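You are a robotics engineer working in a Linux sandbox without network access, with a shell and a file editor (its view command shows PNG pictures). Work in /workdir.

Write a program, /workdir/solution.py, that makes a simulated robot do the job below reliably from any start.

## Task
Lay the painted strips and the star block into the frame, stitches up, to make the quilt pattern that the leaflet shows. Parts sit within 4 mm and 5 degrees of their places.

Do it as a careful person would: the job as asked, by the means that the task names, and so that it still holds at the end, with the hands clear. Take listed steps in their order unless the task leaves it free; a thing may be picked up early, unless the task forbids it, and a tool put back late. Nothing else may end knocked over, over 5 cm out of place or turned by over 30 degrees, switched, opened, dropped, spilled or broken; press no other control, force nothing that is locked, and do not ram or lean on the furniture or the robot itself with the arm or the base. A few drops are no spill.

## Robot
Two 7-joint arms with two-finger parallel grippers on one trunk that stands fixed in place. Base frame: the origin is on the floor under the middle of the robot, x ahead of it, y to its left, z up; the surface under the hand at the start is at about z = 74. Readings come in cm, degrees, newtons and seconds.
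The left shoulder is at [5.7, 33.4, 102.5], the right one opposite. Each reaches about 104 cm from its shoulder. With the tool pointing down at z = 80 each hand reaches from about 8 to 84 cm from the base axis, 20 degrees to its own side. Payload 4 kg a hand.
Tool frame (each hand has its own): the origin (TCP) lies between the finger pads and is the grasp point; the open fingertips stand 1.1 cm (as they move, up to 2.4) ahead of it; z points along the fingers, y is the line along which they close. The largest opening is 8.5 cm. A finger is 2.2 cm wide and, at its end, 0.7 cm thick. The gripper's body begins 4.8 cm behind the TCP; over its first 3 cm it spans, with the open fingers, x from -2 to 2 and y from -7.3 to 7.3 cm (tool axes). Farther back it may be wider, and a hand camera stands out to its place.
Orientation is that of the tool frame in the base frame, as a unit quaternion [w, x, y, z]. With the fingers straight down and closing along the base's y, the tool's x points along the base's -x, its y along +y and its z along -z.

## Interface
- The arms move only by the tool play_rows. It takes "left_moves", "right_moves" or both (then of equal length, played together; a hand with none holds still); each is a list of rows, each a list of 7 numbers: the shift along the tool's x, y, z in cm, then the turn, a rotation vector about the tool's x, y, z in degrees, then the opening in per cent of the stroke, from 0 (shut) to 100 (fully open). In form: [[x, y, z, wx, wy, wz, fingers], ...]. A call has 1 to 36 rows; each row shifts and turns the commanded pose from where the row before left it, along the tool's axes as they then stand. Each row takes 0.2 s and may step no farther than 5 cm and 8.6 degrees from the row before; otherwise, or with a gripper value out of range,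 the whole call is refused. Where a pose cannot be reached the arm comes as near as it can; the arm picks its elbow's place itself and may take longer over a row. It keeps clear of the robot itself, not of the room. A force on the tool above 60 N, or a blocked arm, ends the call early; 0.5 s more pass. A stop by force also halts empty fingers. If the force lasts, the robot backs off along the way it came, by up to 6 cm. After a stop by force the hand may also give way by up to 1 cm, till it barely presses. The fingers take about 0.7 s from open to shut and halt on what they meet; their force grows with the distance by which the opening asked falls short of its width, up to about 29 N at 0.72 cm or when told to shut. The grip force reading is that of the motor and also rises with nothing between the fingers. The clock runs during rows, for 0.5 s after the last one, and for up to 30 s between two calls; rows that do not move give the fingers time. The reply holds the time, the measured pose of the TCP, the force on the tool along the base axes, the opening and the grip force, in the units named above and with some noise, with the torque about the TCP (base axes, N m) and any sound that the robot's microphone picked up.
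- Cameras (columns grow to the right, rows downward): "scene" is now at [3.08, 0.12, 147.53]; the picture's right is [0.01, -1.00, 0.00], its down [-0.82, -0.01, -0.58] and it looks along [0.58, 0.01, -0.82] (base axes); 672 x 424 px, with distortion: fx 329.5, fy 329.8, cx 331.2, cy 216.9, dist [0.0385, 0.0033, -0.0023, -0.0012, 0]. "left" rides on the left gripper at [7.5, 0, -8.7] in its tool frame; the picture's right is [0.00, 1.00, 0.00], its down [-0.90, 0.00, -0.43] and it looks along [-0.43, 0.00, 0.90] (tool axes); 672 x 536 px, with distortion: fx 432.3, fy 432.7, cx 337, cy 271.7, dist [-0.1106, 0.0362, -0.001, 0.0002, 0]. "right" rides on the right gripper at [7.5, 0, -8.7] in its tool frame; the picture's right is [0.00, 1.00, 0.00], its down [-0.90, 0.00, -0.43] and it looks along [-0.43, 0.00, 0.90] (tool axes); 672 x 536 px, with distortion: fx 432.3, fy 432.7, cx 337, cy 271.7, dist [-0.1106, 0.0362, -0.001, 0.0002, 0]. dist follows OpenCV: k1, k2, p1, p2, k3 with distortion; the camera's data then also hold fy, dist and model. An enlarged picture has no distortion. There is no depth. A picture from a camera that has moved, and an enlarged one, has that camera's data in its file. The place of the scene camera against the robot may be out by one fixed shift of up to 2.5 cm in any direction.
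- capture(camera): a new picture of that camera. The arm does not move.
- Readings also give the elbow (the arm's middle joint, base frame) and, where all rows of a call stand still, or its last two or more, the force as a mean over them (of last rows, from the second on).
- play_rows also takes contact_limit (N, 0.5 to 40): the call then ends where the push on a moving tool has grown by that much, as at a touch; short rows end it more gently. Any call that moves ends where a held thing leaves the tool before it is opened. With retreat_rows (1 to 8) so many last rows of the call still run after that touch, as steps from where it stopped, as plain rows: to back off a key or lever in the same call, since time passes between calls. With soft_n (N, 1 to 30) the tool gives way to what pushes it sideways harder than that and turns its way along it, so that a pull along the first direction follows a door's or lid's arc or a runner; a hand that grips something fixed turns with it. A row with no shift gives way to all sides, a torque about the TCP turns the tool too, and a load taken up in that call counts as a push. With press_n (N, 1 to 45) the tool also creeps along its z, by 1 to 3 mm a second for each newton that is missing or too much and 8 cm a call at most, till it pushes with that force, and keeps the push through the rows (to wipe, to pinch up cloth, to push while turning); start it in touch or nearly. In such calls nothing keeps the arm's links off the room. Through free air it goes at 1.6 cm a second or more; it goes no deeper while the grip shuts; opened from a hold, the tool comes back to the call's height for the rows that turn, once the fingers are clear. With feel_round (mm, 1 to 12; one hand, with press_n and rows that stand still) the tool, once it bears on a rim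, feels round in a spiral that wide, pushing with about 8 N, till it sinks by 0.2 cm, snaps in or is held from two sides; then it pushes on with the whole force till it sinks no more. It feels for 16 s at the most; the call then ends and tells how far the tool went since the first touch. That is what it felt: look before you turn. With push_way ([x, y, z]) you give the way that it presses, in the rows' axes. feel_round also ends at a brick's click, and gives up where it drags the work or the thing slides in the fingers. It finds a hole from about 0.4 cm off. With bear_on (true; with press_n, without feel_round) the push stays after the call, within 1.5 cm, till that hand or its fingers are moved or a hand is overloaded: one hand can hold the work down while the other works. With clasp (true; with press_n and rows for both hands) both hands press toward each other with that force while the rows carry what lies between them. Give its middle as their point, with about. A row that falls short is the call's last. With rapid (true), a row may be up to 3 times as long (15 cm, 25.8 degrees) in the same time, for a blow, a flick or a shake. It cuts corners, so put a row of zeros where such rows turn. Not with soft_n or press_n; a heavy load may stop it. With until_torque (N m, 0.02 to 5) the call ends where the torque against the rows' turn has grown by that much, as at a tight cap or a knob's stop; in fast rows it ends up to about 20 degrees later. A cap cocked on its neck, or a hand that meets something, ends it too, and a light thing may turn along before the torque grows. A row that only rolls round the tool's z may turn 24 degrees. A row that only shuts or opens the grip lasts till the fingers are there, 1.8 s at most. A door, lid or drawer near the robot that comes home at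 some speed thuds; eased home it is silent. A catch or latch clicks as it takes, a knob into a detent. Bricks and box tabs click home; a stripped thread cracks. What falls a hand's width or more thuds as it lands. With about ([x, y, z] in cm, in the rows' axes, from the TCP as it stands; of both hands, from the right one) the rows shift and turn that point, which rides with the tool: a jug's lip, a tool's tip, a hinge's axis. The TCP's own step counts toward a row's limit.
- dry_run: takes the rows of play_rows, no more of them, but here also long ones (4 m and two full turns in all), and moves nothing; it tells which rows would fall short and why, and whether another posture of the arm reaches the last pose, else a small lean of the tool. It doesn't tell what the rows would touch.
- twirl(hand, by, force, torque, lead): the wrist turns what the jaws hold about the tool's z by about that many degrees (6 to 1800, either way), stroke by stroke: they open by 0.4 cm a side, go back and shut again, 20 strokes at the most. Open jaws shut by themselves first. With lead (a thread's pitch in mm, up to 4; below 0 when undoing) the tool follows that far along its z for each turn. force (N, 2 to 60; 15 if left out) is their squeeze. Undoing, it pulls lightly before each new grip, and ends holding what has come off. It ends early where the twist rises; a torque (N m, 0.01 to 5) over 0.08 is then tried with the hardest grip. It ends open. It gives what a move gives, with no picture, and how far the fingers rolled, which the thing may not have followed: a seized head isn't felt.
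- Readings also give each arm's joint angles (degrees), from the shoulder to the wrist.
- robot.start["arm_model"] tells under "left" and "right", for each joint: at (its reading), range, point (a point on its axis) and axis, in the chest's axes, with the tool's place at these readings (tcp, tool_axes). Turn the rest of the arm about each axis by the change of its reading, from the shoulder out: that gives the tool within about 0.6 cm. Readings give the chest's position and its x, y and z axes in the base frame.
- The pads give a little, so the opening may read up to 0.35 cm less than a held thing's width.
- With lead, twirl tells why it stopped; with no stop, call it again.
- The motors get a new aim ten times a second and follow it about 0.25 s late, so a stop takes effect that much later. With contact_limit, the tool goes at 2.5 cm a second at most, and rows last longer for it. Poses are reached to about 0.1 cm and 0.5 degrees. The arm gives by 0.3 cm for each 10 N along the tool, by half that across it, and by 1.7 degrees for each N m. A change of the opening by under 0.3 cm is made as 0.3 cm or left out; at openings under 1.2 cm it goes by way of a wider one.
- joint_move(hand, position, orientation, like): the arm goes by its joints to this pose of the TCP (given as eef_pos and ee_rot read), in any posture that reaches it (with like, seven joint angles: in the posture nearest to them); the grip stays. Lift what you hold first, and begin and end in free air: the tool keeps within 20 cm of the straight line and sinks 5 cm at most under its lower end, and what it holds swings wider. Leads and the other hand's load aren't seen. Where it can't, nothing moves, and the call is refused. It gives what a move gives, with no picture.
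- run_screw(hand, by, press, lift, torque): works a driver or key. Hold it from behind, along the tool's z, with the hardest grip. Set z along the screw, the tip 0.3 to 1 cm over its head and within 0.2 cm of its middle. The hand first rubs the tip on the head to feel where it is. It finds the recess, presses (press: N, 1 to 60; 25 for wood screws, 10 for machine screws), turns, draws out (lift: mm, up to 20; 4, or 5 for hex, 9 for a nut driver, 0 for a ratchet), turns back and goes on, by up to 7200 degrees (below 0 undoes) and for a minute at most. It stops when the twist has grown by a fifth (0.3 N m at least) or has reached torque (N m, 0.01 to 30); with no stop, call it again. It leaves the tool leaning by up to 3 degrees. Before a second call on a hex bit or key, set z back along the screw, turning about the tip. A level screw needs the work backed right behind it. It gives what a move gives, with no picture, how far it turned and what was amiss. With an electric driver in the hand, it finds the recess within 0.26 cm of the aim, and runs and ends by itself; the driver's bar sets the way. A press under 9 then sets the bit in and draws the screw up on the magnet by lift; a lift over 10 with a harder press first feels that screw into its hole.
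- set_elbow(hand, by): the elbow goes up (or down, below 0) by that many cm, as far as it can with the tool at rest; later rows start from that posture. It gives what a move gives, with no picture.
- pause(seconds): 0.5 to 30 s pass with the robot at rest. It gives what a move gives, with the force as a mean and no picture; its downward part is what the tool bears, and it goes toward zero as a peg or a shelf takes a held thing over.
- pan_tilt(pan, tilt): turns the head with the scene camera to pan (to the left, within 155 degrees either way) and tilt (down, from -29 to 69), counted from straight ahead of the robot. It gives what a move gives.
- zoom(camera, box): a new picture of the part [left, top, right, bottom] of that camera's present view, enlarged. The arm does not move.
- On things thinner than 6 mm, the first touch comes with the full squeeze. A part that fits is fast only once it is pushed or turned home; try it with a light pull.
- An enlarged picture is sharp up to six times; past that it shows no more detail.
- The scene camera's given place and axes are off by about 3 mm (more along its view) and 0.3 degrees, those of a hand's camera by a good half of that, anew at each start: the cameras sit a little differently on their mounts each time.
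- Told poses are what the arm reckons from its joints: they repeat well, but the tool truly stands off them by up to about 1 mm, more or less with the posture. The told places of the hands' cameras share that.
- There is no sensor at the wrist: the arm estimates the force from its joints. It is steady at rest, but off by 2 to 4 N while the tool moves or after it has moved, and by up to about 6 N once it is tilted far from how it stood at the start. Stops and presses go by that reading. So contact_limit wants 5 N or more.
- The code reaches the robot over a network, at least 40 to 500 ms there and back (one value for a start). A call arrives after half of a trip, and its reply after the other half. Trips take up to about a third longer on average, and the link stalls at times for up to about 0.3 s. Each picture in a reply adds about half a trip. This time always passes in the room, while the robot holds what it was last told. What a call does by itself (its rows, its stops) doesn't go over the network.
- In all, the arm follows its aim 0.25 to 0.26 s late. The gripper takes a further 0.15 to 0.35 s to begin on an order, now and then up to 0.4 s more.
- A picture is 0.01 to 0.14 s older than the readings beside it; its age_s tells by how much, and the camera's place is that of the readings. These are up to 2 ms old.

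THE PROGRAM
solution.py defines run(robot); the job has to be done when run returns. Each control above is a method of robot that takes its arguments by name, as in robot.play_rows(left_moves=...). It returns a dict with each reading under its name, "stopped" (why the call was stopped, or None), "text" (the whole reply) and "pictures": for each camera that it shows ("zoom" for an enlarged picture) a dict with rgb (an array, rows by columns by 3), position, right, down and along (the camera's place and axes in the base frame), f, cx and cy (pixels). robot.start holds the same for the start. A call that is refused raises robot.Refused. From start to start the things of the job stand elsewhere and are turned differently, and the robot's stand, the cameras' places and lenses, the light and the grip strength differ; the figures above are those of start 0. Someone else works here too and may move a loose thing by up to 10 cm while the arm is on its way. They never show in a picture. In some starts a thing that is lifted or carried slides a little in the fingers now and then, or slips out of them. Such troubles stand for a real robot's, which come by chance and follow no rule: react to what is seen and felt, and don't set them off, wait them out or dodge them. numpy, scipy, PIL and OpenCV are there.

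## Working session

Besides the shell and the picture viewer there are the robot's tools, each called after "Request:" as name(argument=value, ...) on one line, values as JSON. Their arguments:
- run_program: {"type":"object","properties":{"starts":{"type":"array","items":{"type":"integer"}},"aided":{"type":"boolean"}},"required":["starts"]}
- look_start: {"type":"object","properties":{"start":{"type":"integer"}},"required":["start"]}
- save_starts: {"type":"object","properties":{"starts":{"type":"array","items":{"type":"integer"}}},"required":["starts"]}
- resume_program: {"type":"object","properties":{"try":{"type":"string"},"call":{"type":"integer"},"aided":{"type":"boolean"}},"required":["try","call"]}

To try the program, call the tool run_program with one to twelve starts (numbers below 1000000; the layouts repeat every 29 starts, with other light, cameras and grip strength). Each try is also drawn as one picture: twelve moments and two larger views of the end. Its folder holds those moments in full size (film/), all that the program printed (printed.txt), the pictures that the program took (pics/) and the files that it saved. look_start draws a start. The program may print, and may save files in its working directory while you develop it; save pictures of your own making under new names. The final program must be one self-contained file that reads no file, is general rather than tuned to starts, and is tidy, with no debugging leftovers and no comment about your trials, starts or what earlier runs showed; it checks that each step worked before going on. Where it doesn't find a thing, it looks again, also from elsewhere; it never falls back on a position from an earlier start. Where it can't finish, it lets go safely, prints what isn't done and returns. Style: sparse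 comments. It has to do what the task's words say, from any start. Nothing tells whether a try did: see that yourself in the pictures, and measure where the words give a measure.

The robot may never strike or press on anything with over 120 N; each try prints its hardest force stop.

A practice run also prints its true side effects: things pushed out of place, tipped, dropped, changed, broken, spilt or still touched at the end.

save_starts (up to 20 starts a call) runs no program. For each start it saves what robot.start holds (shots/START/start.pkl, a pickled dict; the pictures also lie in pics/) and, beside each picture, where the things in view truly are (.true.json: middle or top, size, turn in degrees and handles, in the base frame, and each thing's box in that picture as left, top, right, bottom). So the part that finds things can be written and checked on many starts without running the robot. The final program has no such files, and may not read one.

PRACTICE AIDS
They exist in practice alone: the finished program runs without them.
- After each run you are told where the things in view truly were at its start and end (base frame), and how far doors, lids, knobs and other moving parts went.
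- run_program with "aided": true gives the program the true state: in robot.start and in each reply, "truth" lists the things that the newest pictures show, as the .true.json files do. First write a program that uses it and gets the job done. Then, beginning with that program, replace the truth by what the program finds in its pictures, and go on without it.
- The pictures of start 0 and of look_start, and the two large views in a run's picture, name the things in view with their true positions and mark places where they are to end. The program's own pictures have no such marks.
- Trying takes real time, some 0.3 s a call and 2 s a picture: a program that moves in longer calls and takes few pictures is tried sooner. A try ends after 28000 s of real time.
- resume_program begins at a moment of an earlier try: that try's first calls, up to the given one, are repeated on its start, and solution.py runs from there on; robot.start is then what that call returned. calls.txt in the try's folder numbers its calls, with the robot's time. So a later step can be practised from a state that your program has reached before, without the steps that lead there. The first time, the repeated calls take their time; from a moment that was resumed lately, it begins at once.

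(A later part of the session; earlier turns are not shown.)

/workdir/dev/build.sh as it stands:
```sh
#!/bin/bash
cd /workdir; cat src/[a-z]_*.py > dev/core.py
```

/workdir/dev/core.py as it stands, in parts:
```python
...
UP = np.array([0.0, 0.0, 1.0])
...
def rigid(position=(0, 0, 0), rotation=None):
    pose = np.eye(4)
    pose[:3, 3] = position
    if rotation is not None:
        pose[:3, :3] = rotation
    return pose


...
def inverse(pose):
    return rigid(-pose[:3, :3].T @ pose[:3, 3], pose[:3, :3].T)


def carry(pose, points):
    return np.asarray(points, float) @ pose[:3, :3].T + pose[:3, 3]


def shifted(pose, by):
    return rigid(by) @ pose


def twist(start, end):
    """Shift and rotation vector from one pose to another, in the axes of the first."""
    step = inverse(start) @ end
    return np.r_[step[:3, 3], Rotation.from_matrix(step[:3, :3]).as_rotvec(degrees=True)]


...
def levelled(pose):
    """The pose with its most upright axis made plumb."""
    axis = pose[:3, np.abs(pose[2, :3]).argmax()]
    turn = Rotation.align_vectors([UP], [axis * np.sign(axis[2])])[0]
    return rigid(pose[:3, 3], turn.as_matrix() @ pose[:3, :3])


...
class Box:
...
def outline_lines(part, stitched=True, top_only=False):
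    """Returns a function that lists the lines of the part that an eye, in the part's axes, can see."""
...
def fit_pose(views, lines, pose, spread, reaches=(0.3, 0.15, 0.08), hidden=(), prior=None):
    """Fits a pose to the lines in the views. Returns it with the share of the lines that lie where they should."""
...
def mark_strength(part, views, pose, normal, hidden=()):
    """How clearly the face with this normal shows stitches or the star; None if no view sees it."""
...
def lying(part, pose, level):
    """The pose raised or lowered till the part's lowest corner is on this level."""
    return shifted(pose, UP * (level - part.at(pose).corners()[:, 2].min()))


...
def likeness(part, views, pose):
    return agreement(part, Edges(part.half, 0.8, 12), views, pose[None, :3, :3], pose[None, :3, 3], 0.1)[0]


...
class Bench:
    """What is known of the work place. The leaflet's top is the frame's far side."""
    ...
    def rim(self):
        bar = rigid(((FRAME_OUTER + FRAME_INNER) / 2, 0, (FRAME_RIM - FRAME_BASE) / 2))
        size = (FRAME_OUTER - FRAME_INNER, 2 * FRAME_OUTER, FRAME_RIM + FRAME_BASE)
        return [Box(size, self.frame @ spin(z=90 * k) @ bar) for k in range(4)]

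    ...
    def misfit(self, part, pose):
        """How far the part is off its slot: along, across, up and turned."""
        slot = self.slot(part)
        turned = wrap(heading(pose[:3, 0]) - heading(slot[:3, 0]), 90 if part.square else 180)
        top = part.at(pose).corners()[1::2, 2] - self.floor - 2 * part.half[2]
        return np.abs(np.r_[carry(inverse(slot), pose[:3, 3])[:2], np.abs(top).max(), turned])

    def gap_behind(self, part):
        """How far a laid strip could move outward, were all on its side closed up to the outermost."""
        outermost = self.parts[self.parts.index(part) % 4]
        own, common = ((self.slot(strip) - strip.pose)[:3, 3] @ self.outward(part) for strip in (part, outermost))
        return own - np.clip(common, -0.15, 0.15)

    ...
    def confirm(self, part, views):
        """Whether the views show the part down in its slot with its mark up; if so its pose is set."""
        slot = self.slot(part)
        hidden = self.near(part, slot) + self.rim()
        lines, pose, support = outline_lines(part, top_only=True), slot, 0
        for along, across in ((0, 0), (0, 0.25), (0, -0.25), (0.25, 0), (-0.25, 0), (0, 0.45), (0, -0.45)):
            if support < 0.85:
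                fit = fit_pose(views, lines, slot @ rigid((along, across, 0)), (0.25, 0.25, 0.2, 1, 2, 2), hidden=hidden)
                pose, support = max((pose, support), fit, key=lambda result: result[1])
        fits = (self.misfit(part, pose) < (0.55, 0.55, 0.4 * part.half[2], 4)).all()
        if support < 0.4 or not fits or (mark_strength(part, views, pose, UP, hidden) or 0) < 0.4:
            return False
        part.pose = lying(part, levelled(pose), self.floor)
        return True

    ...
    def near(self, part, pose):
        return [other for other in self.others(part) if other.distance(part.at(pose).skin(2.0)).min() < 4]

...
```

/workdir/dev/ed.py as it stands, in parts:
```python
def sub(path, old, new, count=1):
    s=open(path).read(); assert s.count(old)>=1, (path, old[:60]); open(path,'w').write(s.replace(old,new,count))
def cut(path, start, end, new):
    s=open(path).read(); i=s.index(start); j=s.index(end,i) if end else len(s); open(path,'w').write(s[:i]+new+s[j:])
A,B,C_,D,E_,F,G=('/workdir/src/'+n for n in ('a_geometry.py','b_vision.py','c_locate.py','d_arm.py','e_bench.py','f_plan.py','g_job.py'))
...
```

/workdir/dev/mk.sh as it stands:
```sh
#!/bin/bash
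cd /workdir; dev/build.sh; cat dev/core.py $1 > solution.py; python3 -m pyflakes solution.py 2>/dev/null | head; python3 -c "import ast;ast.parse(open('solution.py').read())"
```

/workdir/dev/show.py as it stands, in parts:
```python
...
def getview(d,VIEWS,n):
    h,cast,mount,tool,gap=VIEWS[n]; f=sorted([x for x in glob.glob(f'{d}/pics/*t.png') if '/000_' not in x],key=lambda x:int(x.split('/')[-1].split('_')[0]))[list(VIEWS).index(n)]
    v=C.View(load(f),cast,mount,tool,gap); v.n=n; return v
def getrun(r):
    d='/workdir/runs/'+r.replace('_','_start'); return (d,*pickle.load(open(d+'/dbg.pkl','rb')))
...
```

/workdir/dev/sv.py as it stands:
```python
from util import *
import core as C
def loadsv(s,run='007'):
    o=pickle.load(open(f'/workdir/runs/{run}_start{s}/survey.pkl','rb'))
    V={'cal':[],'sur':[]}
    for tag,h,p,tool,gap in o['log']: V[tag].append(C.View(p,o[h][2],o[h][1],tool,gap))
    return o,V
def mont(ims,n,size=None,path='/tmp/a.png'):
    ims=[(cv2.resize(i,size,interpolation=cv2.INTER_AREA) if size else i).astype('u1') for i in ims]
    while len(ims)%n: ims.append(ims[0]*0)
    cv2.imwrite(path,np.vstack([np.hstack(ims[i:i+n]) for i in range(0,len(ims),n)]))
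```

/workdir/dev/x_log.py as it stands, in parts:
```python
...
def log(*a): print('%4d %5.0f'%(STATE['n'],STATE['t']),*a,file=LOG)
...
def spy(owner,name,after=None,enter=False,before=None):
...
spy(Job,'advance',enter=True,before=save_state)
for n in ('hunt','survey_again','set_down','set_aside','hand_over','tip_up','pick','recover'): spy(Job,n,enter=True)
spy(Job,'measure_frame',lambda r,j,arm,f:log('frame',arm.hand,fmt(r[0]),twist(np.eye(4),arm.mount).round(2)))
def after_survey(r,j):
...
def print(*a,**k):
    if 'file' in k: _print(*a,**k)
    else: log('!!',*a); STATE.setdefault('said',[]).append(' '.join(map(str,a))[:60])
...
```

```bash
cd /workdir && cat src/g_*.py
```

```text
class Job:
    def __init__(self, robot):
        self.robot, self.bench, self.rng = robot, None, np.random.default_rng(0)
        self.arms = {hand: Arm(robot, hand) for hand in HANDS}
        self.last_seen = {}

    # Moving about

    def obstacles(self, arm):
        other = self.arms[HANDS[arm.hand == HANDS[0]]]
        return [box.at(other.pose @ box.pose) for box in BODY] + (self.bench.obstacles(arm.part) if self.bench else [])

    def outline(self, arm, gap=0.0):
        points = tool_points(round(max(arm.gap, gap), 1))
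        return np.vstack([points, arm.part.at(arm.hold).skin(1.0)]) if arm.part else points

    def fly(self, arm, goal, gap=None):
        """Goes to the goal by the lowest way that keeps clear of things. Returns whether it got there."""
        points, boxes, ways = self.outline(arm, gap or 0.0), self.obstacles(arm), []
        need = min(1.0, clearance([arm.pose, goal], points, boxes) - 0.1)
        for rise, inward in ((None, 0), (0, 0), (2, 0), (5, 0), (9, 0), (4, 0.2), (10, 0.45), (16, 0.8)):
            aloft = np.r_[open_air(arm.hand)[:2, 3], max(arm.pose[2, 3], goal[2, 3]) + (rise or 0)]
            way = [shifted(end, (aloft - end[:3, 3]) * (inward, inward, 1)) for end in (arm.pose, goal) if rise is not None] + [goal]
            ways.append((clearance(arm.route(way, 2.0), points, boxes, 1.0), way))
            if ways[-1][0] >= need:
                break
        arm.go(*max(ways, key=lambda option: option[0])[1], gap=gap, far=True)
        if arm.is_off(goal) > 0.7:
            arm.go(goal, far=True)
        return arm.is_off(goal) < 1.5

    def travel(self, arm, goal, gap=None):
        for tangled in (abs(arm.joints[4]) > 120, True):
            if tangled:
                self.fly(arm, open_air(arm.hand))
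                arm.unwind(open_air(arm.hand))
            if self.fly(arm, goal, gap):
                return
        raise Trouble(f"the {arm.hand} arm fell short")

    def lift(self, arm):
        """Straight up, till the fingers and their load are above all parts."""
        top = max([part.corners()[:, 2].max() for part in self.bench.others(arm.part)] + [self.bench.floor + 1])
        rise = top + 1.1 - carry(arm.pose, self.outline(arm))[:, 2].min()
        if rise > 0.1:
            arm.go(shifted(arm.pose, UP * min(rise, 1.0)), shifted(arm.pose, UP * rise), speed=1.6, rest=0)

    def park(self, arm):
        spot = np.array([36.0, 42.0 * SIDE[arm.hand], 102.0])
        if np.linalg.norm(arm.pose[:3, 3] - spot) > 3:
            self.travel(arm, pointing_down(spot, 0), STROKE)

    def use(self, hand):
        self.park(self.arms[HANDS[hand == HANDS[0]]])
        return self.arms[hand]

    # Looking

    def gaze(self, arm, target, side, distance, slant=27.0):
        """A view of the target from the given side, as far as the arm and the room allow."""
        options, boxes, heading_now = [], self.obstacles(arm), attitude(arm.hand, arm.pose)[1]
        for less, more, yaw in itertools.product((0, 8, 16, 27, 40), (0, 5), range(0, 360, 30)):
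            angle = np.radians(slant - less)
            pose = looking(target + (distance + more) * (np.cos(angle) * UP + np.sin(angle) * side), target, yaw)
            if lean_of(pose) < 34 and in_reach(arm.hand, pose, 1.0):
                effort = 0.4 * lean_of(pose) + 0.12 * abs(attitude(arm.hand, pose)[1] - heading_now) + 6 * strain(arm.hand, pose)
                aside = max(abs(wrist(pose)[1] - self.bench.frame[1, 3]) - WORK_WIDTH / 3, 0)
                options.append((3 * less + 2 * more + effort + 1.5 * aside + 5 * self.bench.chance(), pose))
        for _, pose in sorted(options, key=lambda option: option[0]):
            if clearance([pose], tool_points(STROKE), boxes) >= 2.0:
                self.travel(arm, pose, STROKE)
                return arm.look()
        raise Trouble("no place to look from")

    def look_round(self, arm, target, side, distance, slant=27.0):
        """Views from two opposite sides, the nearer first."""
        side = unit(side * (1, 1, 0))
        side *= 1 if side @ ((arm.pose @ CAMERA)[:3, 3] - target) > 0 else -1
        return [self.gaze(arm, target, sign * side, distance, slant) for sign in (1, -1)]

    def arm_near(self, point):
        """The arm for this point: the one at work if it is well placed, else the one on that side."""
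        busy = min(self.arms.values(), key=lambda arm: np.linalg.norm(arm.pose[:3, 3] - point))
        if SIDE[busy.hand] * point[1] > -8 and abs(busy.pose[1, 3]) < 38:
            return self.use(busy.hand)
        return self.use(HANDS[int(point[1] < 0)])

    def spot_frame(self):
        for pan, tilt in ((None, None), (0, 50), (30, 55), (-30, 55), (0, 35)):
            if pan is not None:
                self.robot.pan_tilt(pan=pan, tilt=tilt)
            picture = self.robot.capture(camera="scene")["pictures"]["scene"]
            frame = find_frame(View(picture, colour_cast(picture), np.eye(4)), TABLE_GUESS + BOARD + FRAME_BASE, (20, 100, -60, 60))
            if frame is not None:
                return frame
        raise Trouble("the frame was not found")

    def measure_frame(self, arm, frame):
        """Measures the frame, and with it this hand's camera, from four sides and by a touch on its floor."""
        views, outward = [], heading(frame[:3, 3] - SHOULDER[arm.hand])
        for roll, height in ((0, 19), (-90, 9), (90, 9), (170, 19)):
            middle = frame[:3, 3]
            self.travel(arm, leaned_in(arm.hand, pointing_down(middle + UP * height, outward - SIDE[arm.hand] * roll), middle))
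            views.append(arm.look())
            if len(views) == 1:
                frame = find_frame(views[0], middle[2], (middle[0] - 22, middle[0] + 22, middle[1] - 22, middle[1] + 22))
                if frame is None:
                    raise Trouble("the frame was not seen from near")
                frame, _ = fit_pose(views, frame_lines, frame, (2, 2, 2, 0.1, 0.1, 5), (1.0, 0.6, 0.3, 0.15))
        behind = frame[:3, 3] + (26, 0, 13)
        self.travel(arm, leaned_in(arm.hand, looking(frame[:3, 3] + (-10, 13 * SIDE[arm.hand], 36), behind, 180), frame[:3, 3]))
        views.append(arm.look())
        spot = frame[:3, 3] + unit((SHOULDER[arm.hand] - frame[:3, 3]) * (1, 1, 0)) * 5
        self.travel(arm, pointing_down(spot + UP * 10, outward - SIDE[arm.hand] * 90), 2.0)
        arm.go(shifted(arm.pose, -UP * 6))
        floor = arm.feel_down(3.2)
        arm.go(shifted(arm.pose, UP * 8))
        if abs(floor - frame[2, 3]) > 1.0:
            raise Trouble("the frame's floor was not felt where it was seen")
        frame, arm.mount = calibrate(views[:4], frame, floor)
        views[4].pose = views[4].told @ arm.mount
        return frame, views

    def overview(self, arm, frame):
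        """Views from above of this hand's half of the table."""
        views = []
        for ahead, aside in ((-23, 14), (-8, 14), (7, 14), (7, 38), (-8, 38), (-23, 38)):
            target = frame[:3, 3] + (ahead, aside * SIDE[arm.hand], 0)
            self.travel(arm, leaned_in(arm.hand, looking(target + UP * 37, target, 0), target), STROKE)
            views.append(arm.look(balance=not views))
        return views

    def survey(self):
        for arm in self.arms.values():
            self.park(arm)
        frame, measured, around, above = self.spot_frame(), [], [], []
        for hand in HANDS:
            frame, views = self.measure_frame(self.use(hand), frame)
            measured.append((*frame[:3, 3], heading(frame[:3, 0])))
            around += views[3:]
            above += self.overview(self.arms[hand], frame)
        if (np.ptp(measured, axis=0) > (0.5, 0.5, 0.3, 1.5)).any():
            raise Trouble("the hands disagree on where the frame is")
        *middle, yaw = np.mean(measured, 0)
        frame = rigid(middle) @ spin(z=yaw)
        board = find_board(above, frame)
        standing = find_leaflet(around + above, board, self.rng) + find_clutter(above, frame, board)
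        self.bench = Bench(frame, board, standing, self.rng)
        self.bench.search_all(above)

    def survey_again(self):
        self.bench.search_all([view for hand in HANDS for view in self.overview(self.use(hand), self.bench.frame)])

    def search_near(self, part, views, point, radius):
        """Looks for the part round a point; a loose one of the same paint is told from it by its length."""
        area = (point[0] - radius, point[0] + radius, point[1] - radius, point[1] + radius)
        alike = [other for other in self.bench.loose() if other.paint == part.paint and (other is part or other.pose is None)]
        for propped in (False, True):
            self.bench.search(alike, views, area, propped)
            if part.pose is not None:
                return True
        return False

    def hunt(self, part):
        """Finds a part that isn't where it was: first round there, then anywhere."""
        point = self.last_seen.pop(part, None)
        if point is not None:
            point = np.r_[point[:2], self.bench.floor]
            if self.search_near(part, self.look_round(self.arm_near(point), point, np.array([0, 1.0, 0]), 36, 14), point, 22):
                return
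        self.survey_again()
        if part.pose is None:
            raise Trouble(f"the {part.name} was not found")

    def lose(self, part, point):
        self.last_seen[part], part.pose = point.copy(), None

    def inspect(self, part):
        """Measures the part from near, and sees which face bears the stitches."""
        for _ in range(3):
            if part.pose is None:
                self.hunt(part)
            pose, target = part.pose, part.pose[:3, 3]
            arm, hidden = self.arm_near(target), self.bench.near(part, pose)
            side = np.cross(UP, pose[:3, 0 if abs(pose[2, 0]) < 0.7 else 1])
            views = self.look_round(arm, target, side, 23, 27 if part.face_up() else 33)
            score, pose, marked = judge(part, views, search_pose(part, views, pose, spread_of(pose, 0.2, 0.15, 2, 1.5), self.rng), hidden)
            if score > LEAST_SCORE and not marked:
                views += self.look_round(arm, target, np.cross(UP, side), 23, 33)
                seed = rigid(target) @ spin(z=heading(side) + 90)
                other = identify(part, views, seed, [self.bench.level(target)], self.rng, hidden)
                score, pose, marked = max(other, judge(part, views, pose, hidden), key=lambda result: result[0])
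            if score > LEAST_SCORE + 0.1:
                part.pose = pose
                self.bench.settle(part)
                return
            if not self.search_near(part, views, target, 15):
                self.lose(part, target)
        raise Trouble(f"the {part.name} was not made out")

    def check_hold(self, arm, seam):
        """Sees whether the part has slid in the fingers."""
        hold, match = seam.follow(arm.look(), arm.hold, UP * (fingertip(arm.width) - GRIP_DEPTH / 2), self.rng)
        if abs(arm.gap - arm.width) > 0.6 or match < 0.5:
            raise Trouble(f"the {arm.part.name} has slipped")
        arm.hold = hold

    # Handling

    def close_on(self, arm, part, grasp, spread, hidden):
        """From just above the part: measures it once more, goes down and grips it."""
        view = arm.look()
        pose, support = fit_pose([view], outline_lines(part, part.face_up()), part.pose, spread, hidden=hidden)
        if support < 0.35 or likeness(part, [view], pose) < 0.4:
            raise Trouble(f"the {part.name} is not where it was")
        tool = grasp.on(pose)
        arm.go(backed(tool, 2.2), speed=1.5, gap=grasp.opening, rest=0)
        arm.move(tool, speed=0.45, contact_limit=8)
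        if twist(arm.pose, tool)[2] > 0.25:
            raise Trouble(f"the fingers met something above the {part.name}")
        arm.trim(tool, 0.1, 1)
        arm.grip(0)
        if abs(arm.gap - grasp.width) > 0.45 + 0.2 * (grasp.opening - grasp.width - 0.9):
            arm.grip(grasp.opening)
            raise Trouble(f"the fingers missed the {part.name}")
        arm.part, arm.width = part, grasp.width
        arm.hold = shifted(inverse(grasp.tool), twist(arm.pose, tool)[:3] * (1, 0, 1))

    def pick(self, part, hand, grasp):
        arm = self.use(hand)
        self.travel(arm, backed(grasp.on(part.pose), APPROACH), grasp.opening)
        self.close_on(arm, part, grasp, spread_of(part.pose, 0.15, 0.02, 1, 0.2), self.bench.near(part, part.pose))
        return arm

    def release(self, arm):
        part = arm.part
        part.pose = arm.pose @ arm.hold
        arm.grip(arm.width + 0.8)
        arm.part = None
        arm.go(backed(arm.pose, 2.0), speed=1.0, rest=0)

    def set_down(self, arm):
        part = arm.part
        self.lift(arm)
        tool = resting_pose(self.bench, arm.hand, part, arm.hold, arm.width, arm.pose)
        if tool is None:
            raise Trouble(f"no room to set the {part.name} down")
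        self.travel(arm, shifted(tool, UP * 2.5))
        arm.move(shifted(tool, UP * 0.08), speed=0.4, contact_limit=7)
        self.release(arm)
        self.bench.settle(part)
        self.lift(arm)

    def set_aside(self, part, depth=0):
        """Moves the part into the open, or else what keeps the fingers from it."""
        grasps = list(deep_grasps(part, range(-40, 41, 10), (0, -9, 9, -18, 18, -26, 26), depths=(1.5, 0.58, 0.3)))
        options = ranked(self.bench, part, [grasp for grasp in grasps if grasp.cost < 3]) or ranked(self.bench, part, grasps)
        if options:
            self.set_down(self.pick(part, *options[0][1:]))
            return
        for other in sorted(self.bench.near(part, part.pose), key=lambda other: other in self.bench.laid) * (depth < 2):
            if ranked(self.bench, part, grasps[::3], [other]):
                if other in self.bench.laid:
                    del self.bench.laid[self.bench.laid.index(other):]
                self.inspect(other)
                self.set_aside(other, depth + 1)
                return
        raise Trouble(f"the {part.name} can't be gripped")

    def tip_up(self, part):
        """Stands a short part up by leaning the hand one way to take it and the other way to set it down."""
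        grasps = [grasp for grasp in deep_grasps(part, (-45, -40, -35, 35, 40, 45), offsets=(-0.5, 0, 0.5)) if grasp.tool[2, 2] < -0.5]
        for _, hand, grasp in ranked(self.bench, part, grasps):
            if resting_pose(self.bench, hand, part, inverse(grasp.tool), grasp.width, grasp.on(part.pose)) is not None:
                self.set_down(self.pick(part, hand, grasp))
                return True
        return False

    def hand_over(self, part):
        """Rolls the part a quarter turn by passing it from one leaning hand to the other."""
        down, _ = sides_of(part)
        apart = np.clip(part.half[0] - 1.2, 1.5, max(2.2, part.half[0] - 6))
        grasps = deep_grasps(part, (0, -10, 10), offsets=[apart + more for more in (0, 1.2, 2.4) if apart + more < part.half[0]])
        options = ranked(self.bench, part, [grasp for grasp in grasps if abs(grasp.tool[0, 0]) > 0.7])
        if not options:
            return False
        giver = self.pick(part, *options[0][1:])
        self.lift(giver)
        taker, side = self.arms[HANDS[giver.hand == HANDS[0]]], SIDE[giver.hand]
        face = UP if down[2] == 0 else np.eye(3)[1]
        turn = Rotation.align_vectors([(0, -side, -1), (0, -side, 1)], [down, face])[0].as_matrix()
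        meeting = rigid((max(self.bench.board.corners()[:, 0].min() - 6, 42), 0, self.bench.table + 10), turn)
        self.travel(giver, meeting @ inverse(giver.hold))
        grasp = min((Grasp(part, -face, sign * down, apart, 0, 1.0) for sign in (1, -1)), key=lambda g: g.tool[:3, 0] @ giver.hold[0, :3])
        part.pose = giver.pose @ giver.hold
        self.travel(taker, backed(grasp.on(part.pose), 12), grasp.opening + 0.5)
        taker.go(backed(grasp.on(part.pose), APPROACH), speed=2.5)
        fingers = [box.at(giver.pose @ box.pose) for box in finger_boxes(giver.gap)]
        self.close_on(taker, part, grasp, spread_of(inverse(taker.pose) @ part.pose, 0.25, 0.05, 2, 0.3), fingers)
        giver.grip(giver.width + 1.2)
        giver.part = None
        giver.go(backed(giver.pose, 3), backed(giver.pose, 12), speed=2.5, rest=0)
        self.park(giver)
        self.set_down(taker)
        return True

    def aim(self, arm, attempt):
        """The held part's slot, how far above it the fingers have to stop, and the way in for this attempt."""
        bench, part = self.bench, arm.part
        _, slot = laying_pose(bench, arm.hand, part, arm.hold, arm.width, bench.slot(part))
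        options = [] if slot is None or arm.hold[2, 2] > -0.7 else entries(bench, arm.hand, part, arm.hold, slot)
        if not options:
            raise Trouble(f"the {part.name} sits badly in the fingers")
        return slot, seated(bench, part, arm.hold, slot, arm.width)[1], *options[attempt % len(options)]

    def enter(self, arm, seam, slot, rise, entry, ways):
        """Dips the part in, slides it to the wall, levels and lowers it. Returns whether it is down."""
        part, tool = arm.part, entry @ inverse(arm.hold)
        arm.go(shifted(tool, UP * 0.7), speed=0.8)
        arm.trim(shifted(tool, UP * 0.7), 0.08, 2)
        if arm.move(tool, speed=0.2, contact_limit=7):
            return False
        for way in ways:
            arm.slide(slot[:3, :3] @ way, ENTRY_GAP + 0.52 - 1.2 * part.slack)
        corner = (ways.sum(0) - UP) * part.half
        level = shifted(slot, carry(arm.pose @ arm.hold, corner) - carry(slot, corner))
        down = shifted(level, UP * (slot[2, 3] + rise - level[2, 3]))
        arm.move(level @ inverse(arm.hold), down @ inverse(arm.hold), speed=0.22, contact_limit=9)
        self.check_hold(arm, seam)
        return part.at(arm.pose @ arm.hold).corners()[::2, 2].max() - self.bench.floor < rise + 0.32

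    def insert(self, arm):
        part = arm.part
        seam = Seam(part, arm.look(), arm.hold)
        self.lift(arm)
        for attempt in range(4):
            slot, _, entry, _ = self.aim(arm, attempt)
            hover = shifted(entry @ inverse(arm.hold), UP * 1.4)
            if attempt:
                arm.go(shifted(arm.pose, UP * (hover[2, 3] - arm.pose[2, 3])), speed=0.5)
            else:
                self.travel(arm, shifted(hover, UP * np.clip(arm.pose[2, 3] - hover[2, 3], 0, 2)))
            arm.go(hover, speed=1.5)
            self.check_hold(arm, seam)
            slot, rise, entry, ways = self.aim(arm, attempt)
            if self.enter(arm, seam, slot, rise, entry, ways):
                arm.move(shifted(arm.pose, -slot[:3, :3] @ ways.sum(0) * 0.26), speed=0.1, rest=0)
                if not part.square:
                    arm.slide(self.bench.outward(part), ENTRY_GAP + 0.45)
                self.release(arm)
                self.lift(arm)
                return
        arm.go(shifted(arm.pose, UP * (hover[2, 3] - arm.pose[2, 3])), speed=0.5)
        raise Trouble(f"the {part.name} does not go in")

    def review(self, new):
        """Checks the new part, and that the others still lie right; from the first that doesn't, they count as loose."""
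        bench, middle = self.bench, self.bench.frame[:3, 3]
        parts, views = bench.laid + [new], []
        doubtful = parts
        for side in bench.place_of(new)[:3, 1::-1].T:
            views = self.look_round(self.arm_near(middle), middle + UP, side, 27, 20) + views
            doubtful = [part for part in doubtful if not bench.confirm(part, views)]
            if not doubtful:
                bench.laid = parts
                return self.close_up()
        bench.laid = parts[:parts.index(doubtful[0])]
        raise Trouble(f"the {doubtful[0].name} is not in its place")

    def close_up(self):
        """Pushes the innermost strips back where they have crept into the room that the next parts need."""
        for part in self.bench.laid[-4:] if self.bench.loose() else []:
            gap = self.bench.gap_behind(part)
            options = gap > 0.2 and ranked(self.bench, part, deep_grasps(part, (0, -10, 10), depths=(0.58,)))
            if options:
                arm = self.pick(part, *options[0][1:])
                arm.slide(self.bench.outward(part), gap + 0.35)
                self.release(arm)
                part.pose = self.bench.slot(part)
                self.lift(arm)

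    def advance(self, part):
        """One step toward having the part in its place."""
        bench = self.bench
        self.inspect(part)
        if part.face_up() and (bench.misfit(part, part.pose) < (0.4, 0.25, 0.2, 2)).all():
            return self.review(part)
        for other in bench.loose_but(part)[::-1]:
            if bench.over_frame(other):
                self.inspect(other)
                if bench.over_frame(other):
                    return self.set_aside(other)
        if part.face_up():
            plan = plan_laying(bench, part)
            if plan:
                self.insert(self.pick(part, *plan))
                return self.review(part)
        elif self.tip_up(part) or (abs(part.pose[2, 0]) < 0.7 and self.hand_over(part)):
            return
        self.set_aside(part)

    def recover(self):
        """Puts down what the hands still hold and lifts them clear."""
        for arm in sorted(self.arms.values(), key=lambda arm: arm.part is not None):
            if arm.part:
                arm.grip(0)
                if arm.gap < arm.width - 0.6:
                    self.lose(arm.part, arm.pose[:3, 3])
                    arm.part = None
            if arm.part:
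                self.set_down(self.use(arm.hand))
            self.lift(arm)

    def withdraw(self, arm):
        if arm.part:
            arm.move(shifted(arm.pose, -UP * (arm.pose[2, 3] - self.bench.table)), speed=0.5, contact_limit=7)
            self.release(arm)
        if self.bench:
            self.lift(arm)
        self.park(arm)

    def succeeds(self, step, *arguments, tries=1):
        for _ in range(tries):
            try:
                step(*arguments)
                return True
            except (Trouble, self.robot.Refused) as trouble:
                print(f"Setback: {trouble}.")
        return False

    def work(self):
        if not self.succeeds(self.survey, tries=3):
            return
        failures = 0
        for _ in range(MOST_STEPS):
            if not self.bench.loose() or failures > 7:
                return
            self.bench.whim = 1.0 * failures
            if self.succeeds(self.advance, self.bench.loose()[0]):
                failures = 0
                continue
            failures += 1
            if not self.succeeds(self.recover, tries=3):
                return
            if failures % 3 == 0:
                self.succeeds(self.survey_again)


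def run(robot):
    job = Job(robot)
    job.work()
    for arm in job.arms.values():
        job.succeeds(job.withdraw, arm, tries=3)
    missing = job.bench.loose() if job.bench else log_cabin()
    print("Not done: " + ", ".join(part.name for part in missing) + " not in place." if missing else "All parts lie in the frame.")
```

```bash
cd /workdir/dev && cat t_conf.py show.py ed.py util.py
```

```text
from show import *
import time
for r in sys.argv[1:]:
    d,VIEWS,SNAPS,st=getrun(r); s0=list(st.values())[0]
    B=C.Bench(s0['frame'],C.Box(*s0['board']),[],None); print(r); seen=set()
    for s in SNAPS:
        if s['tag']!='review' or s['n'] in seen or len(s['views'])>2: continue
        seen.add(s['n']); V=[getview(d,VIEWS,n) for n in s['views']]
        for p in B.parts: p.pose=s['parts'][p.name]
        B.laid=B.parts[:len(s['laid'])+1]; t=time.time()
        ok=[B.confirm(p,V) for p in B.laid]; g=[B.gap_behind(p) for p in B.laid[-4:]]
        if not all(ok) or max(g)>.15: print(' ',s['n'],len(ok),[p.name for p,o in zip(B.laid,ok) if not o],np.round(g,2),'%.1fs'%(time.time()-t))
# usage: show.py RUN_DIR n [n ...]  : overlays of the snaps whose view is n
from sv import *
from t_loc import draw
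import sys
def getview(d,VIEWS,n):
    h,cast,mount,tool,gap=VIEWS[n]; f=sorted([x for x in glob.glob(f'{d}/pics/*t.png') if '/000_' not in x],key=lambda x:int(x.split('/')[-1].split('_')[0]))[list(VIEWS).index(n)]
    v=C.View(load(f),cast,mount,tool,gap); v.n=n; return v
def getrun(r):
    d='/workdir/runs/'+r.replace('_','_start'); return (d,*pickle.load(open(d+'/dbg.pkl','rb')))
if __name__=='__main__':
    d,VIEWS,SNAPS,fix=getrun(sys.argv[1]); P={p.name:p for p in C.log_cabin()}; ims=[]
    for n in sys.argv[2:]:
        raw=n.endswith('r'); n=int(n.rstrip('r')); n=min(VIEWS,key=lambda k:abs(k-n))
        v=getview(d,VIEWS,n); im=np.ascontiguousarray((255*(v.rgb[...,::-1]/255)**.8).astype('u1')); ss=[s for s in SNAPS if n in s['views']]
        if not raw:
            cs,_=cv2.findContours((v.free<.5).astype('u1'),cv2.RETR_LIST,cv2.CHAIN_APPROX_SIMPLE); cv2.drawContours(im,cs,-1,(255,255,0),1)
            for s in ss[-1:]:
                for k,pose in s['parts'].items():
                    if pose is None or np.linalg.norm(pose[:3,3]-v.eye)>30: continue
                    if k in s['laid']:
                        c=v.project(C.carry(pose,np.array([[1,1,1],[1,-1,1],[-1,-1,1],[-1,1,1]])*P[k].half)); cv2.polylines(im,[(c*16).astype(np.int32)],True,(0,255,0),1,cv2.LINE_AA,4)
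                    else: draw(im,v,P[k].at(pose),(255,0,255))
        cv2.putText(im,str(n),(5,20),0,.7,(0,255,255),2); ims.append(im)
    mont(ims,min(3,len(ims)),None if len(ims)<=3 else (560,447))
def sub(path, old, new, count=1):
    s=open(path).read(); assert s.count(old)>=1, (path, old[:60]); open(path,'w').write(s.replace(old,new,count))
def cut(path, start, end, new):
    s=open(path).read(); i=s.index(start); j=s.index(end,i) if end else len(s); open(path,'w').write(s[:i]+new+s[j:])
A,B,C_,D,E_,F,G=('/workdir/src/'+n for n in ('a_geometry.py','b_vision.py','c_locate.py','d_arm.py','e_bench.py','f_plan.py','g_job.py'))
H='/workdir/dev/x_log.py'
import cv2,numpy as np,json,pickle,glob,os
def proj(p,P):
    d=np.asarray(P,float)-p['position']; z=d@p['along']; x=d@p['right']/z; y=d@p['down']/z
    k1,k2,p1,p2,k3=p.get('dist',np.zeros(5)); r2=x*x+y*y; s=1+k1*r2+k2*r2*r2
    return np.stack([p['f']*(x*s+2*p1*x*y+p2*(r2+2*x*x))+p['cx'], p.get('fy',p['f'])*(y*s+p1*(r2+2*y*y)+2*p2*x*y)+p['cy']],-1)
def load(path):
    p=json.load(open(path[:-4]+'.json'))
    p={k:(np.array(v,float) if isinstance(v,list) else v) for k,v in p.items()}
    p['rgb']=cv2.imread(path)[...,::-1].copy(); return p
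def truth(s):
    T={}
    for c in ('scene','left','right'):
        for t in json.load(open(f'/workdir/shots/{s%29}/pics/000_{c}.true.json'))['things']: T[t['name']]=t
    return T
def ray(p,uv):
    K=np.array([[p['f'],0,p['cx']],[0,p.get('fy',p['f']),p['cy']],[0,0,1]])
    n=cv2.undistortPoints(np.asarray(uv,float).reshape(-1,1,2),K,np.array(p.get('dist',np.zeros(5)),float)).reshape(-1,2)
    return n[:,:1]*p['right']+n[:,1:]*p['down']+p['along']
def onz(p,uv,z):
    r=ray(p,uv); return p['position']+r*((z-p['position'][2])/r[:,2:])
```

```bash
cd /workdir/dev && cat > t_conf2.py <<'EOF'
from show import *
for r,n in (('014_63',696),('014_78',544),('014_70',903),('014_66',282)):
    d,VIEWS,SNAPS,st=getrun(r); s0=list(st.values())[0]
    B=C.Bench(s0['frame'],C.Box(*s0['board']),[],None)
    s=[s for s in SNAPS if s['tag']=='review' and s['n']==n][0]
    V=[getview(d,VIEWS,k) for k in s['views']]
    for p in B.parts: p.pose=s['parts'][p.name]
    B.laid=B.parts[:len(s['laid'])+1]
    print(r,s['views'])
    for p in B.laid:
        if B.confirm(p,V): continue
        slot=B.slot(p); hidden=B.near(p,slot)+B.rim(); lines=C.outline_lines(p,top_only=True)
        print(' ',p.name,'known',None if p.pose is None else C.twist(slot,p.pose).round(2))
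        for a,b in ((0, 0), (0, 0.25), (0, -0.25), (0.25, 0), (-0.25, 0), (0, 0.45), (0, -0.45)):
            pose,sup=C.fit_pose(V,lines,slot@C.rigid((a,b,0)),(0.25,0.25,0.2,1,2,2),hidden=hidden)
            ly=C.lying(p,C.levelled(pose),B.floor)
            print('    ',a,b,'%.2f'%sup,C.twist(slot,pose).round(2),C.mark_strength(p,V,pose,C.UP,hidden),C.mark_strength(p,V,ly,C.UP,hidden),C.mark_strength(p,V,pose,C.UP,()),C.likeness(p,V,pose).round(2))
EOF
python3 t_conf2.py
```

```text
014_63 [693, 696]
  long orange strip known [ 0.18  0.02  0.   -0.    0.    0.56]
     0 0 0.92 [ 0.05 -0.37 -0.08  0.17 -0.03  0.58] 0.0 0.0 0.0 0.28
     0 0.25 0.96 [ 0.05  0.44 -0.11 -0.18 -0.22  0.34] 1.0 1.0 1.0 0.63
     0 -0.25 0.91 [ 0.05 -0.38 -0.11  0.1  -0.12  0.75] 0.0 0.0 0.0 0.28
     0.25 0 0.91 [ 0.08 -0.36 -0.05  0.13 -0.7   0.59] 0.0 0.0 0.0 0.29
     -0.25 0 0.90 [-0.21 -0.31  0.25  0.1  -0.74  0.43] 0.0 0.0 0.0 0.28
     0 0.45 0.96 [ 0.05  0.45 -0.1  -0.11 -0.19  0.35] 1.0 1.0 1.0 0.63
     0 -0.45 0.92 [ 0.05 -0.44 -0.13  0.01 -0.14  0.29] 0.0 0.0 0.0 0.27
014_78 [541, 544]
  short yellow strip known [-0.2   0.1   0.    0.    0.   -0.13]
     0 0 0.84 [-0.2   0.1   0.02 -0.03 -0.1  -0.13] 1.0 1.0 1.0 0.52
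     0 0.25 0.84 [-0.2   0.1   0.02  0.01 -0.11 -0.13] 1.0 1.0 1.0 0.52
     0 -0.25 0.43 [-0.15 -0.22 -0.01 -0.02  2.46  0.51] 0.9499399 0.8999903 0.9499399 0.35
     0.25 0 0.78 [ 0.02  0.1   0.02 -0.02 -0.14 -0.13] 1.0 1.0 1.0 0.52
     -0.25 0 0.84 [-0.2   0.1   0.02 -0.04 -0.12 -0.13] 1.0 1.0 1.0 0.52
     0 0.45 0.95 [-0.13  0.28  0.26  0.01 -0.14 -0.11] 1.0 1.0 1.0 0.42
     0 -0.45 0.39 [-0.2  -0.69 -0.19  0.1  -0.08 -0.12] 0.28803122 0.0 0.28803122 0.31
014_70 [900, 903]
  short white strip known [ 0.1   0.12  0.   -0.   -0.   -0.26]
     0 0 0.64 [-0.08  0.    0.21 -0.1  -0.26  0.07] 0.28094628 0.0411736 0.28094628 0.32
     0 0.25 0.64 [-0.08  0.01  0.2   0.02 -0.17  0.14] 0.28732857 0.0 0.28732857 0.33
     0 -0.25 0.56 [-0.1  -0.22  0.   -0.15  0.13  0.49] 0.054831963 0.05088799 0.054831963 0.29
     0.25 0 0.51 [ 0.07  0.    0.21 -0.08 -0.48 -0.13] 0.25965127 0.1586725 0.25965127 0.25
     -0.25 0 0.64 [-0.09  0.    0.21 -0.09  0.23  0.17] 0.26633668 0.04402284 0.26633668 0.32
     0 0.45 0.88 [-0.1   0.61 -0.04  0.03 -0.08  0.25] 1.0 1.0 1.0 0.5
     0 -0.45 0.63 [-0.12 -0.54 -0.45  0.09 -0.14  0.31] 0.0 0.30085027 0.0 0.35
014_66 [278, 282]
  short blue strip known [-0.1  -0.07  0.    0.    0.   -0.11]
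     0 0 0.97 [-0.08  0.02 -0.2  -0.35  0.47 -0.29] 1.0 1.0 1.0 0.63
     0 0.25 0.97 [-0.08  0.03 -0.2  -0.31  0.44 -0.3 ] 1.0 1.0 1.0 0.63
     0 -0.25 0.97 [-0.07  0.02 -0.19 -0.4   0.5  -0.28] 1.0 1.0 1.0 0.63
     0.25 0 0.95 [-0.01  0.02 -0.19 -0.35  1.17 -0.06] 1.0 1.0 1.0 0.61
     -0.25 0 0.97 [-0.17  0.02 -0.17 -0.37 -0.27 -0.53] 1.0 1.0 1.0 0.63
     0 0.45 0.44 [ 0.04  0.76  0.05 -0.02 -0.07 -0.46] 0.0 0.0 0.0 0.37
     0 -0.45 0.27 [-0.06 -0.31 -0.15 -0.04  0.51 -0.14] 1.0 1.0 1.0 0.32
```

```bash
cd /workdir/dev && python3 - <<'EOF'
from ed import *
cut(E_,"        lines, pose, support = outline_lines(part, top_only=True), slot, 0\n","        part.pose = lying(part, levelled(pose), self.floor)",
'''        lines, fits = outline_lines(part, top_only=True), []
        for along, across in ((0, 0), (0, 0.25), (0, -0.25), (0.25, 0), (-0.25, 0), (0, 0.5), (0, -0.5)):
            pose, support = fit_pose(views, lines, slot @ rigid((along, across, 0)), (0.25, 0.25, 0.2, 1, 2, 2), hidden=hidden)
            mark = mark_strength(part, views, pose, UP, hidden) or 0
            score = support + likeness(part, views, pose) + 0.5 * (mark - abs(pose[2, 3] - slot[2, 3]))
            fits.append((score, min(support, mark), pose))
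            if score > 1.75:
                break
        _, evidence, pose = max(fits, key=lambda fit: fit[0])
        if evidence < 0.4 or (self.misfit(part, pose) > (0.55, 0.7, 0.4 * part.half[2], 4)).any():
            return False
''')
sub(E_,"        return np.abs(np.r_[carry(inverse(slot), pose[:3, 3])[:2], np.abs(top).max(), turned])","        return np.abs(np.r_[carry(inverse(slot), pose[:3, 3])[:2], max(top.max(), -top.min() / 2), turned])")
sub(H,"'tip_up','pick','recover')","'tip_up','pick','recover')")
EOF
./build.sh
cat > t_conf.py <<'EOF'
from show import *
import time
dz=float(sys.argv[1])
for r in sys.argv[2:]:
    d,VIEWS,SNAPS,st=getrun(r); s0=list(st.values())[0]
    B=C.Bench(C.shifted(s0['frame'],-C.UP*dz),C.Box(*s0['board']),[],None); print(r); seen=set(); tot=[0,0]
    for s in SNAPS:
        if s['tag']!='review' or s['n'] in seen or len(s['views'])>2: continue
        seen.add(s['n']); V=[getview(d,VIEWS,n) for n in s['views']]
        for p in B.parts: p.pose=s['parts'][p.name]
        B.laid=B.parts[:len(s['laid'])+1]; t=time.time()
        if dz:
            ok=B.confirm(B.laid[-1],V); tot[1]+=1; tot[0]+=ok
            if ok: print('   accepted',B.laid[-1].name)
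            continue
        ok=[B.confirm(p,V) for p in B.laid]; g=[B.gap_behind(p) for p in B.laid[-4:]]
        if not all(ok) or max(g)>.15: print(' ',s['n'],len(ok),[p.name for p,o in zip(B.laid,ok) if not o],np.round(g,2),'%.1fs'%(time.time()-t))
    print(tot)
EOF
(python3 t_conf.py 0 014_63 014_78 014_70 > /tmp/o1 &  python3 t_conf.py 0 014_66 014_76 014_68 > /tmp/o2; wait); cat /tmp/o1 /tmp/o2; python3 t_conf.py 0.9 014_66 014_76
```

```text
014_63
  558 12 [] [0.03 0.02 0.24 0.01] 0.2s
  696 12 [] [0.02 0.02 0.29 0.1 ] 0.2s
  949 15 [] [-0.01  0.    0.01  0.16] 0.3s
  989 16 [] [-0.01 -0.    0.17  0.03] 0.3s
  1029 17 [] [-0.01  0.19  0.03  0.  ] 0.4s
[0, 0]
014_78
  802 11 [] [ 0.15 -0.    0.03  0.01] 0.2s
  991 16 [] [-0.    0.03  0.01  0.44] 0.4s
  1056 16 [] [-0.01  0.03  0.03  0.44] 0.4s
  1145 17 [] [0.39 0.05 0.02 0.  ] 0.6s
  1288 14 [] [-0.01  0.02 -0.02  0.16] 0.3s
[0, 0]
014_70
  903 17 [] [0.01 0.21 0.46 0.  ] 0.5s
  999 16 [] [-0.01  0.02  0.21  0.02] 0.3s
  1043 17 [] [0.02 0.22 0.04 0.  ] 0.4s
[0, 0]
014_66
[0, 0]
014_76
[0, 0]
014_68
  624 10 [] [0.01 0.   0.03 0.33] 0.2s
[0, 0]
014_66
   accepted long blue strip
   accepted short blue strip
   accepted long yellow strip
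   accepted short green strip
   accepted long orange strip
   accepted short orange strip
   accepted long brown strip
   accepted short brown strip
   accepted short white strip
   accepted star block
[10, 17]
014_76
   accepted long blue strip
   accepted short blue strip
   accepted long yellow strip
   accepted short yellow strip
   accepted long green strip
   accepted short cream strip
   accepted short teal strip
   accepted long orange strip
   accepted short orange strip
   accepted long brown strip
   accepted short brown strip
   accepted long white strip
   accepted short white strip
   accepted star block
[14, 17]
```

```bash
cd /workdir/dev && python3 - <<'EOF'
from ed import *
cut(E_,"        for along, across in ((0, 0), (0, 0.25)","        _, evidence, pose = max(",
'''        for start in ((0, 0, 0), (0, 0.25, 0), (0, -0.25, 0), (0.25, 0, 0), (-0.25, 0, 0), (0, 0.5, 0), (0, -0.5, 0), UP * 0.6, UP * 1.2):
            pose, support = fit_pose(views, lines, slot @ rigid(start), (0.25, 0.25, 0.2, 1, 2, 2), hidden=hidden)
            mark = mark_strength(part, views, pose, UP, hidden) or 0
            score = support + likeness(part, views, pose) + 0.5 * (mark - min(abs(pose[2, 3] - slot[2, 3]), 0.25))
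            fits.append((score, min(support, 1.5 * mark), pose))
            if score > 1.75:
                break
''')
sub(E_,"if evidence < 0.4 or","if evidence < 0.55 or")
EOF
./build.sh
(python3 t_conf.py 0 014_63 014_78 014_70 > /tmp/o1 &  python3 t_conf.py 0 014_66 014_76 014_68 > /tmp/o2; wait); cat /tmp/o1 /tmp/o2; python3 t_conf.py 0.9 014_66 014_76 ;  python3 t_conf.py 0.5 014_66 014_76; python3 t_conf.py 1.5 014_66 014_76
```

```text
014_63
  558 12 [] [0.03 0.02 0.24 0.01] 0.3s
  696 12 [] [0.02 0.02 0.29 0.1 ] 0.3s
  949 15 [] [-0.01  0.    0.01  0.16] 0.3s
  989 16 [] [-0.01 -0.    0.17  0.03] 0.3s
  1029 17 [] [-0.01  0.19  0.03  0.  ] 0.4s
[0, 0]
014_78
  802 11 [] [ 0.15 -0.    0.03  0.01] 0.2s
  991 16 [] [-0.    0.03  0.01  0.44] 0.4s
  1056 16 [] [-0.01  0.03  0.03  0.44] 0.4s
  1145 17 [] [0.39 0.05 0.02 0.  ] 0.6s
  1288 14 [] [-0.01  0.02 -0.02  0.16] 0.3s
[0, 0]
014_70
  903 17 [] [0.01 0.21 0.46 0.  ] 0.5s
  999 16 [] [-0.01  0.02  0.21  0.02] 0.3s
  1043 17 [] [0.02 0.22 0.04 0.  ] 0.3s
[0, 0]
014_66
[0, 0]
014_76
[0, 0]
014_68
  624 10 [] [0.01 0.   0.03 0.33] 0.2s
[0, 0]
014_66
[0, 17]
014_76
[0, 17]
014_66
   accepted short cream strip
   accepted long teal strip
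   accepted short teal strip
   accepted long orange strip
   accepted short orange strip
   accepted long brown strip
   accepted short brown strip
   accepted long white strip
   accepted short white strip
   accepted star block
[10, 17]
014_76
   accepted long teal strip
   accepted short teal strip
   accepted long orange strip
   accepted short orange strip
   accepted long brown strip
   accepted short brown strip
   accepted long white strip
   accepted short white strip
   accepted star block
[9, 17]
014_66
   accepted long green strip
[1, 17]
014_76
[0, 17]
```

```bash
cd /workdir/dev && cat > t_conf3.py <<'EOF'
from show import *
import collections
R=collections.defaultdict(list); last={}
_m=C.Bench.misfit
def m(b,p,pose):
    r=_m(b,p,pose); last['r']=r; last['z']=pose[2,3]-b.slot(p)[2,3]; return r
C.Bench.misfit=m
for r in sys.argv[1:]:
    d,VIEWS,SNAPS,st=getrun(r); s0=list(st.values())[0]
    B=C.Bench(s0['frame'],C.Box(*s0['board']),[],None); seen=set()
    for s in SNAPS:
        if s['tag']!='review' or s['n'] in seen or len(s['views'])>2: continue
        seen.add(s['n']); V=[getview(d,VIEWS,n) for n in s['views']]
        for p in B.parts: p.pose=s['parts'][p.name]
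        B.laid=B.parts[:len(s['laid'])+1]
        for p in B.laid:
            B.confirm(p,V); R[p.name].append((*last['r'],last['z']))
for k,v in R.items():
    v=np.array(v); print('%20s'%k,len(v),v[:,:4].max(0).round(2),np.percentile(v[:,2],90).round(2),'z',v[:,4].min().round(2),np.median(v[:,4]).round(2),v[:,4].max().round(2))
EOF
python3 t_conf3.py 014_63 014_78 014_70 014_66 014_76 014_68
```

```text
     long blue strip 114 [0.23 0.16 0.17 0.71] 0.1 z -0.15 -0.06 0.14
    short blue strip 108 [0.26 0.16 0.16 0.69] 0.1 z -0.2 -0.05 0.15
   long yellow strip 102 [0.28 0.26 0.17 0.64] 0.09 z -0.18 -0.06 0.14
  short yellow strip 96 [0.27 0.22 0.19 0.78] 0.1 z -0.16 -0.02 0.12
    long green strip 90 [0.22 0.16 0.2  0.62] 0.09 z -0.19 -0.07 0.12
   short green strip 84 [0.23 0.16 0.26 0.66] 0.11 z -0.15 -0.04 0.13
    long cream strip 78 [0.29 0.3  0.2  0.69] 0.08 z -0.16 -0.06 0.12
   short cream strip 72 [0.29 0.3  0.24 0.77] 0.18 z -0.14 -0.03 0.1
     long teal strip 66 [0.2  0.16 0.2  0.93] 0.07 z -0.16 -0.06 0.04
    short teal strip 60 [0.23 0.29 0.14 0.61] 0.08 z -0.17 -0.05 0.09
   long orange strip 54 [0.26 0.44 0.14 0.65] 0.07 z -0.16 -0.06 0.06
  short orange strip 46 [0.34 0.3  0.18 0.47] 0.07 z -0.15 -0.03 0.17
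    long brown strip 38 [0.24 0.17 0.25 0.64] 0.05 z -0.4 -0.04 0.03
   short brown strip 32 [0.29 0.48 0.08 0.5 ] 0.05 z -0.1 -0.03 0.06
    long white strip 25 [0.27 0.36 0.07 1.07] 0.06 z -0.13 -0.06 0.02
   short white strip 18 [0.28 0.61 0.06 0.26] 0.03 z -0.11 -0.03 0.01
          star block 8 [0.25 0.37 0.42 0.23] 0.18 z -0.09 -0.04 0.42
```

```bash
cd /workdir/dev && python3 - <<'EOF'
from ed import *
sub(E_,"(0.55, 0.7, 0.4 * part.half[2], 4)","(0.55, 0.7, 0.35, 4)")
sub(H,"spy(Job,'measure_frame'","spy(Job,'close_up',before=lambda j:[log('  close_up',p.name,'%.2f'%j.bench.gap_behind(p)) for p in j.bench.laid[-4:] if j.bench.gap_behind(p)>0.2])\nspy(Job,'measure_frame'")
EOF
ls ../runs/014_start70 | head -30; ls ../runs/014_start70/film; tail -5 ../runs/014_start70/printed.txt; grep -n -B12 -A6 'missed' ../runs/014_start78/log.txt | cut -c1-200
```

```text
calls.txt
conf.pkl
dbg.pkl
film
film.png
log.txt
moves.pkl
pics
printed.txt
solution.py
00_0s.png
01_45s.png
02_108s.png
03_186s.png
04_295s.png
05_453s.png
06_693s.png
07_854s.png
08_1053s.png
09_1294s.png
10_1681s.png
11_2011s.png
laid 17 real 2554 cpu 78 ['the star block does not go in.', 'the short white strip is not in its place.', 'All parts lie in the frame.']
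142- 576  1144 pick long orange strip right G[  3.81   1.99   0.    90.     0.   -10.  ]
143- 585  1165   closed gap 2.68 fit 0.94 [-0.04 -0.01 -0.    0.   -0.05  0.06] 0.89 hold [ -3.36   0.     2.69 -90.    10.     0.  ]
144- 586  1167    STOP stopped in row 5 (right hand): the held thing left the tool; the commanded pose is now the [0.5, 0.8, -2.5] [-0.4, 1.3, -1.2]
145- 586  1167 !! Setback: the right arm stopped in row 5 (right hand): the held thing left the tool; the commanded pose is now the measured one.
146- 586  1167 recover
147- 587  1168 advance long orange strip
148- 587  1168 hunt long orange strip
149- 615  1225   inspected [ 67.59 -11.42  77.15  67.89 -11.7  153.89] (0.93, True)
150- 615  1225 tip_up long orange strip
151- 615  1225 hand_over long orange strip
152- 615  1225 set_aside long orange strip
153- 615  1225 pick long orange strip right G[  3.39   2.73   0.    90.     0.   -10.  ]
154: 624  1247 !! Setback: the fingers missed the long orange strip.
155- 624  1247 recover
156- 625  1248 survey_again
157- 655  1298 advance long orange strip
158- 694  1384   inspected [ 67.23 -12.41  76.87  64.88  -7.3  153.66] (0.91, True)
159- 694  1384 tip_up long orange strip
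160- 694  1384 hand_over long orange strip
```

```bash
cd /workdir && dev/mk.sh dev/x_log.py && df -h /workdir | tail -1 && du -sh runs
```

```text
/dev/vda        252G  3.0G   79G   4% /
1.5G	runs
```

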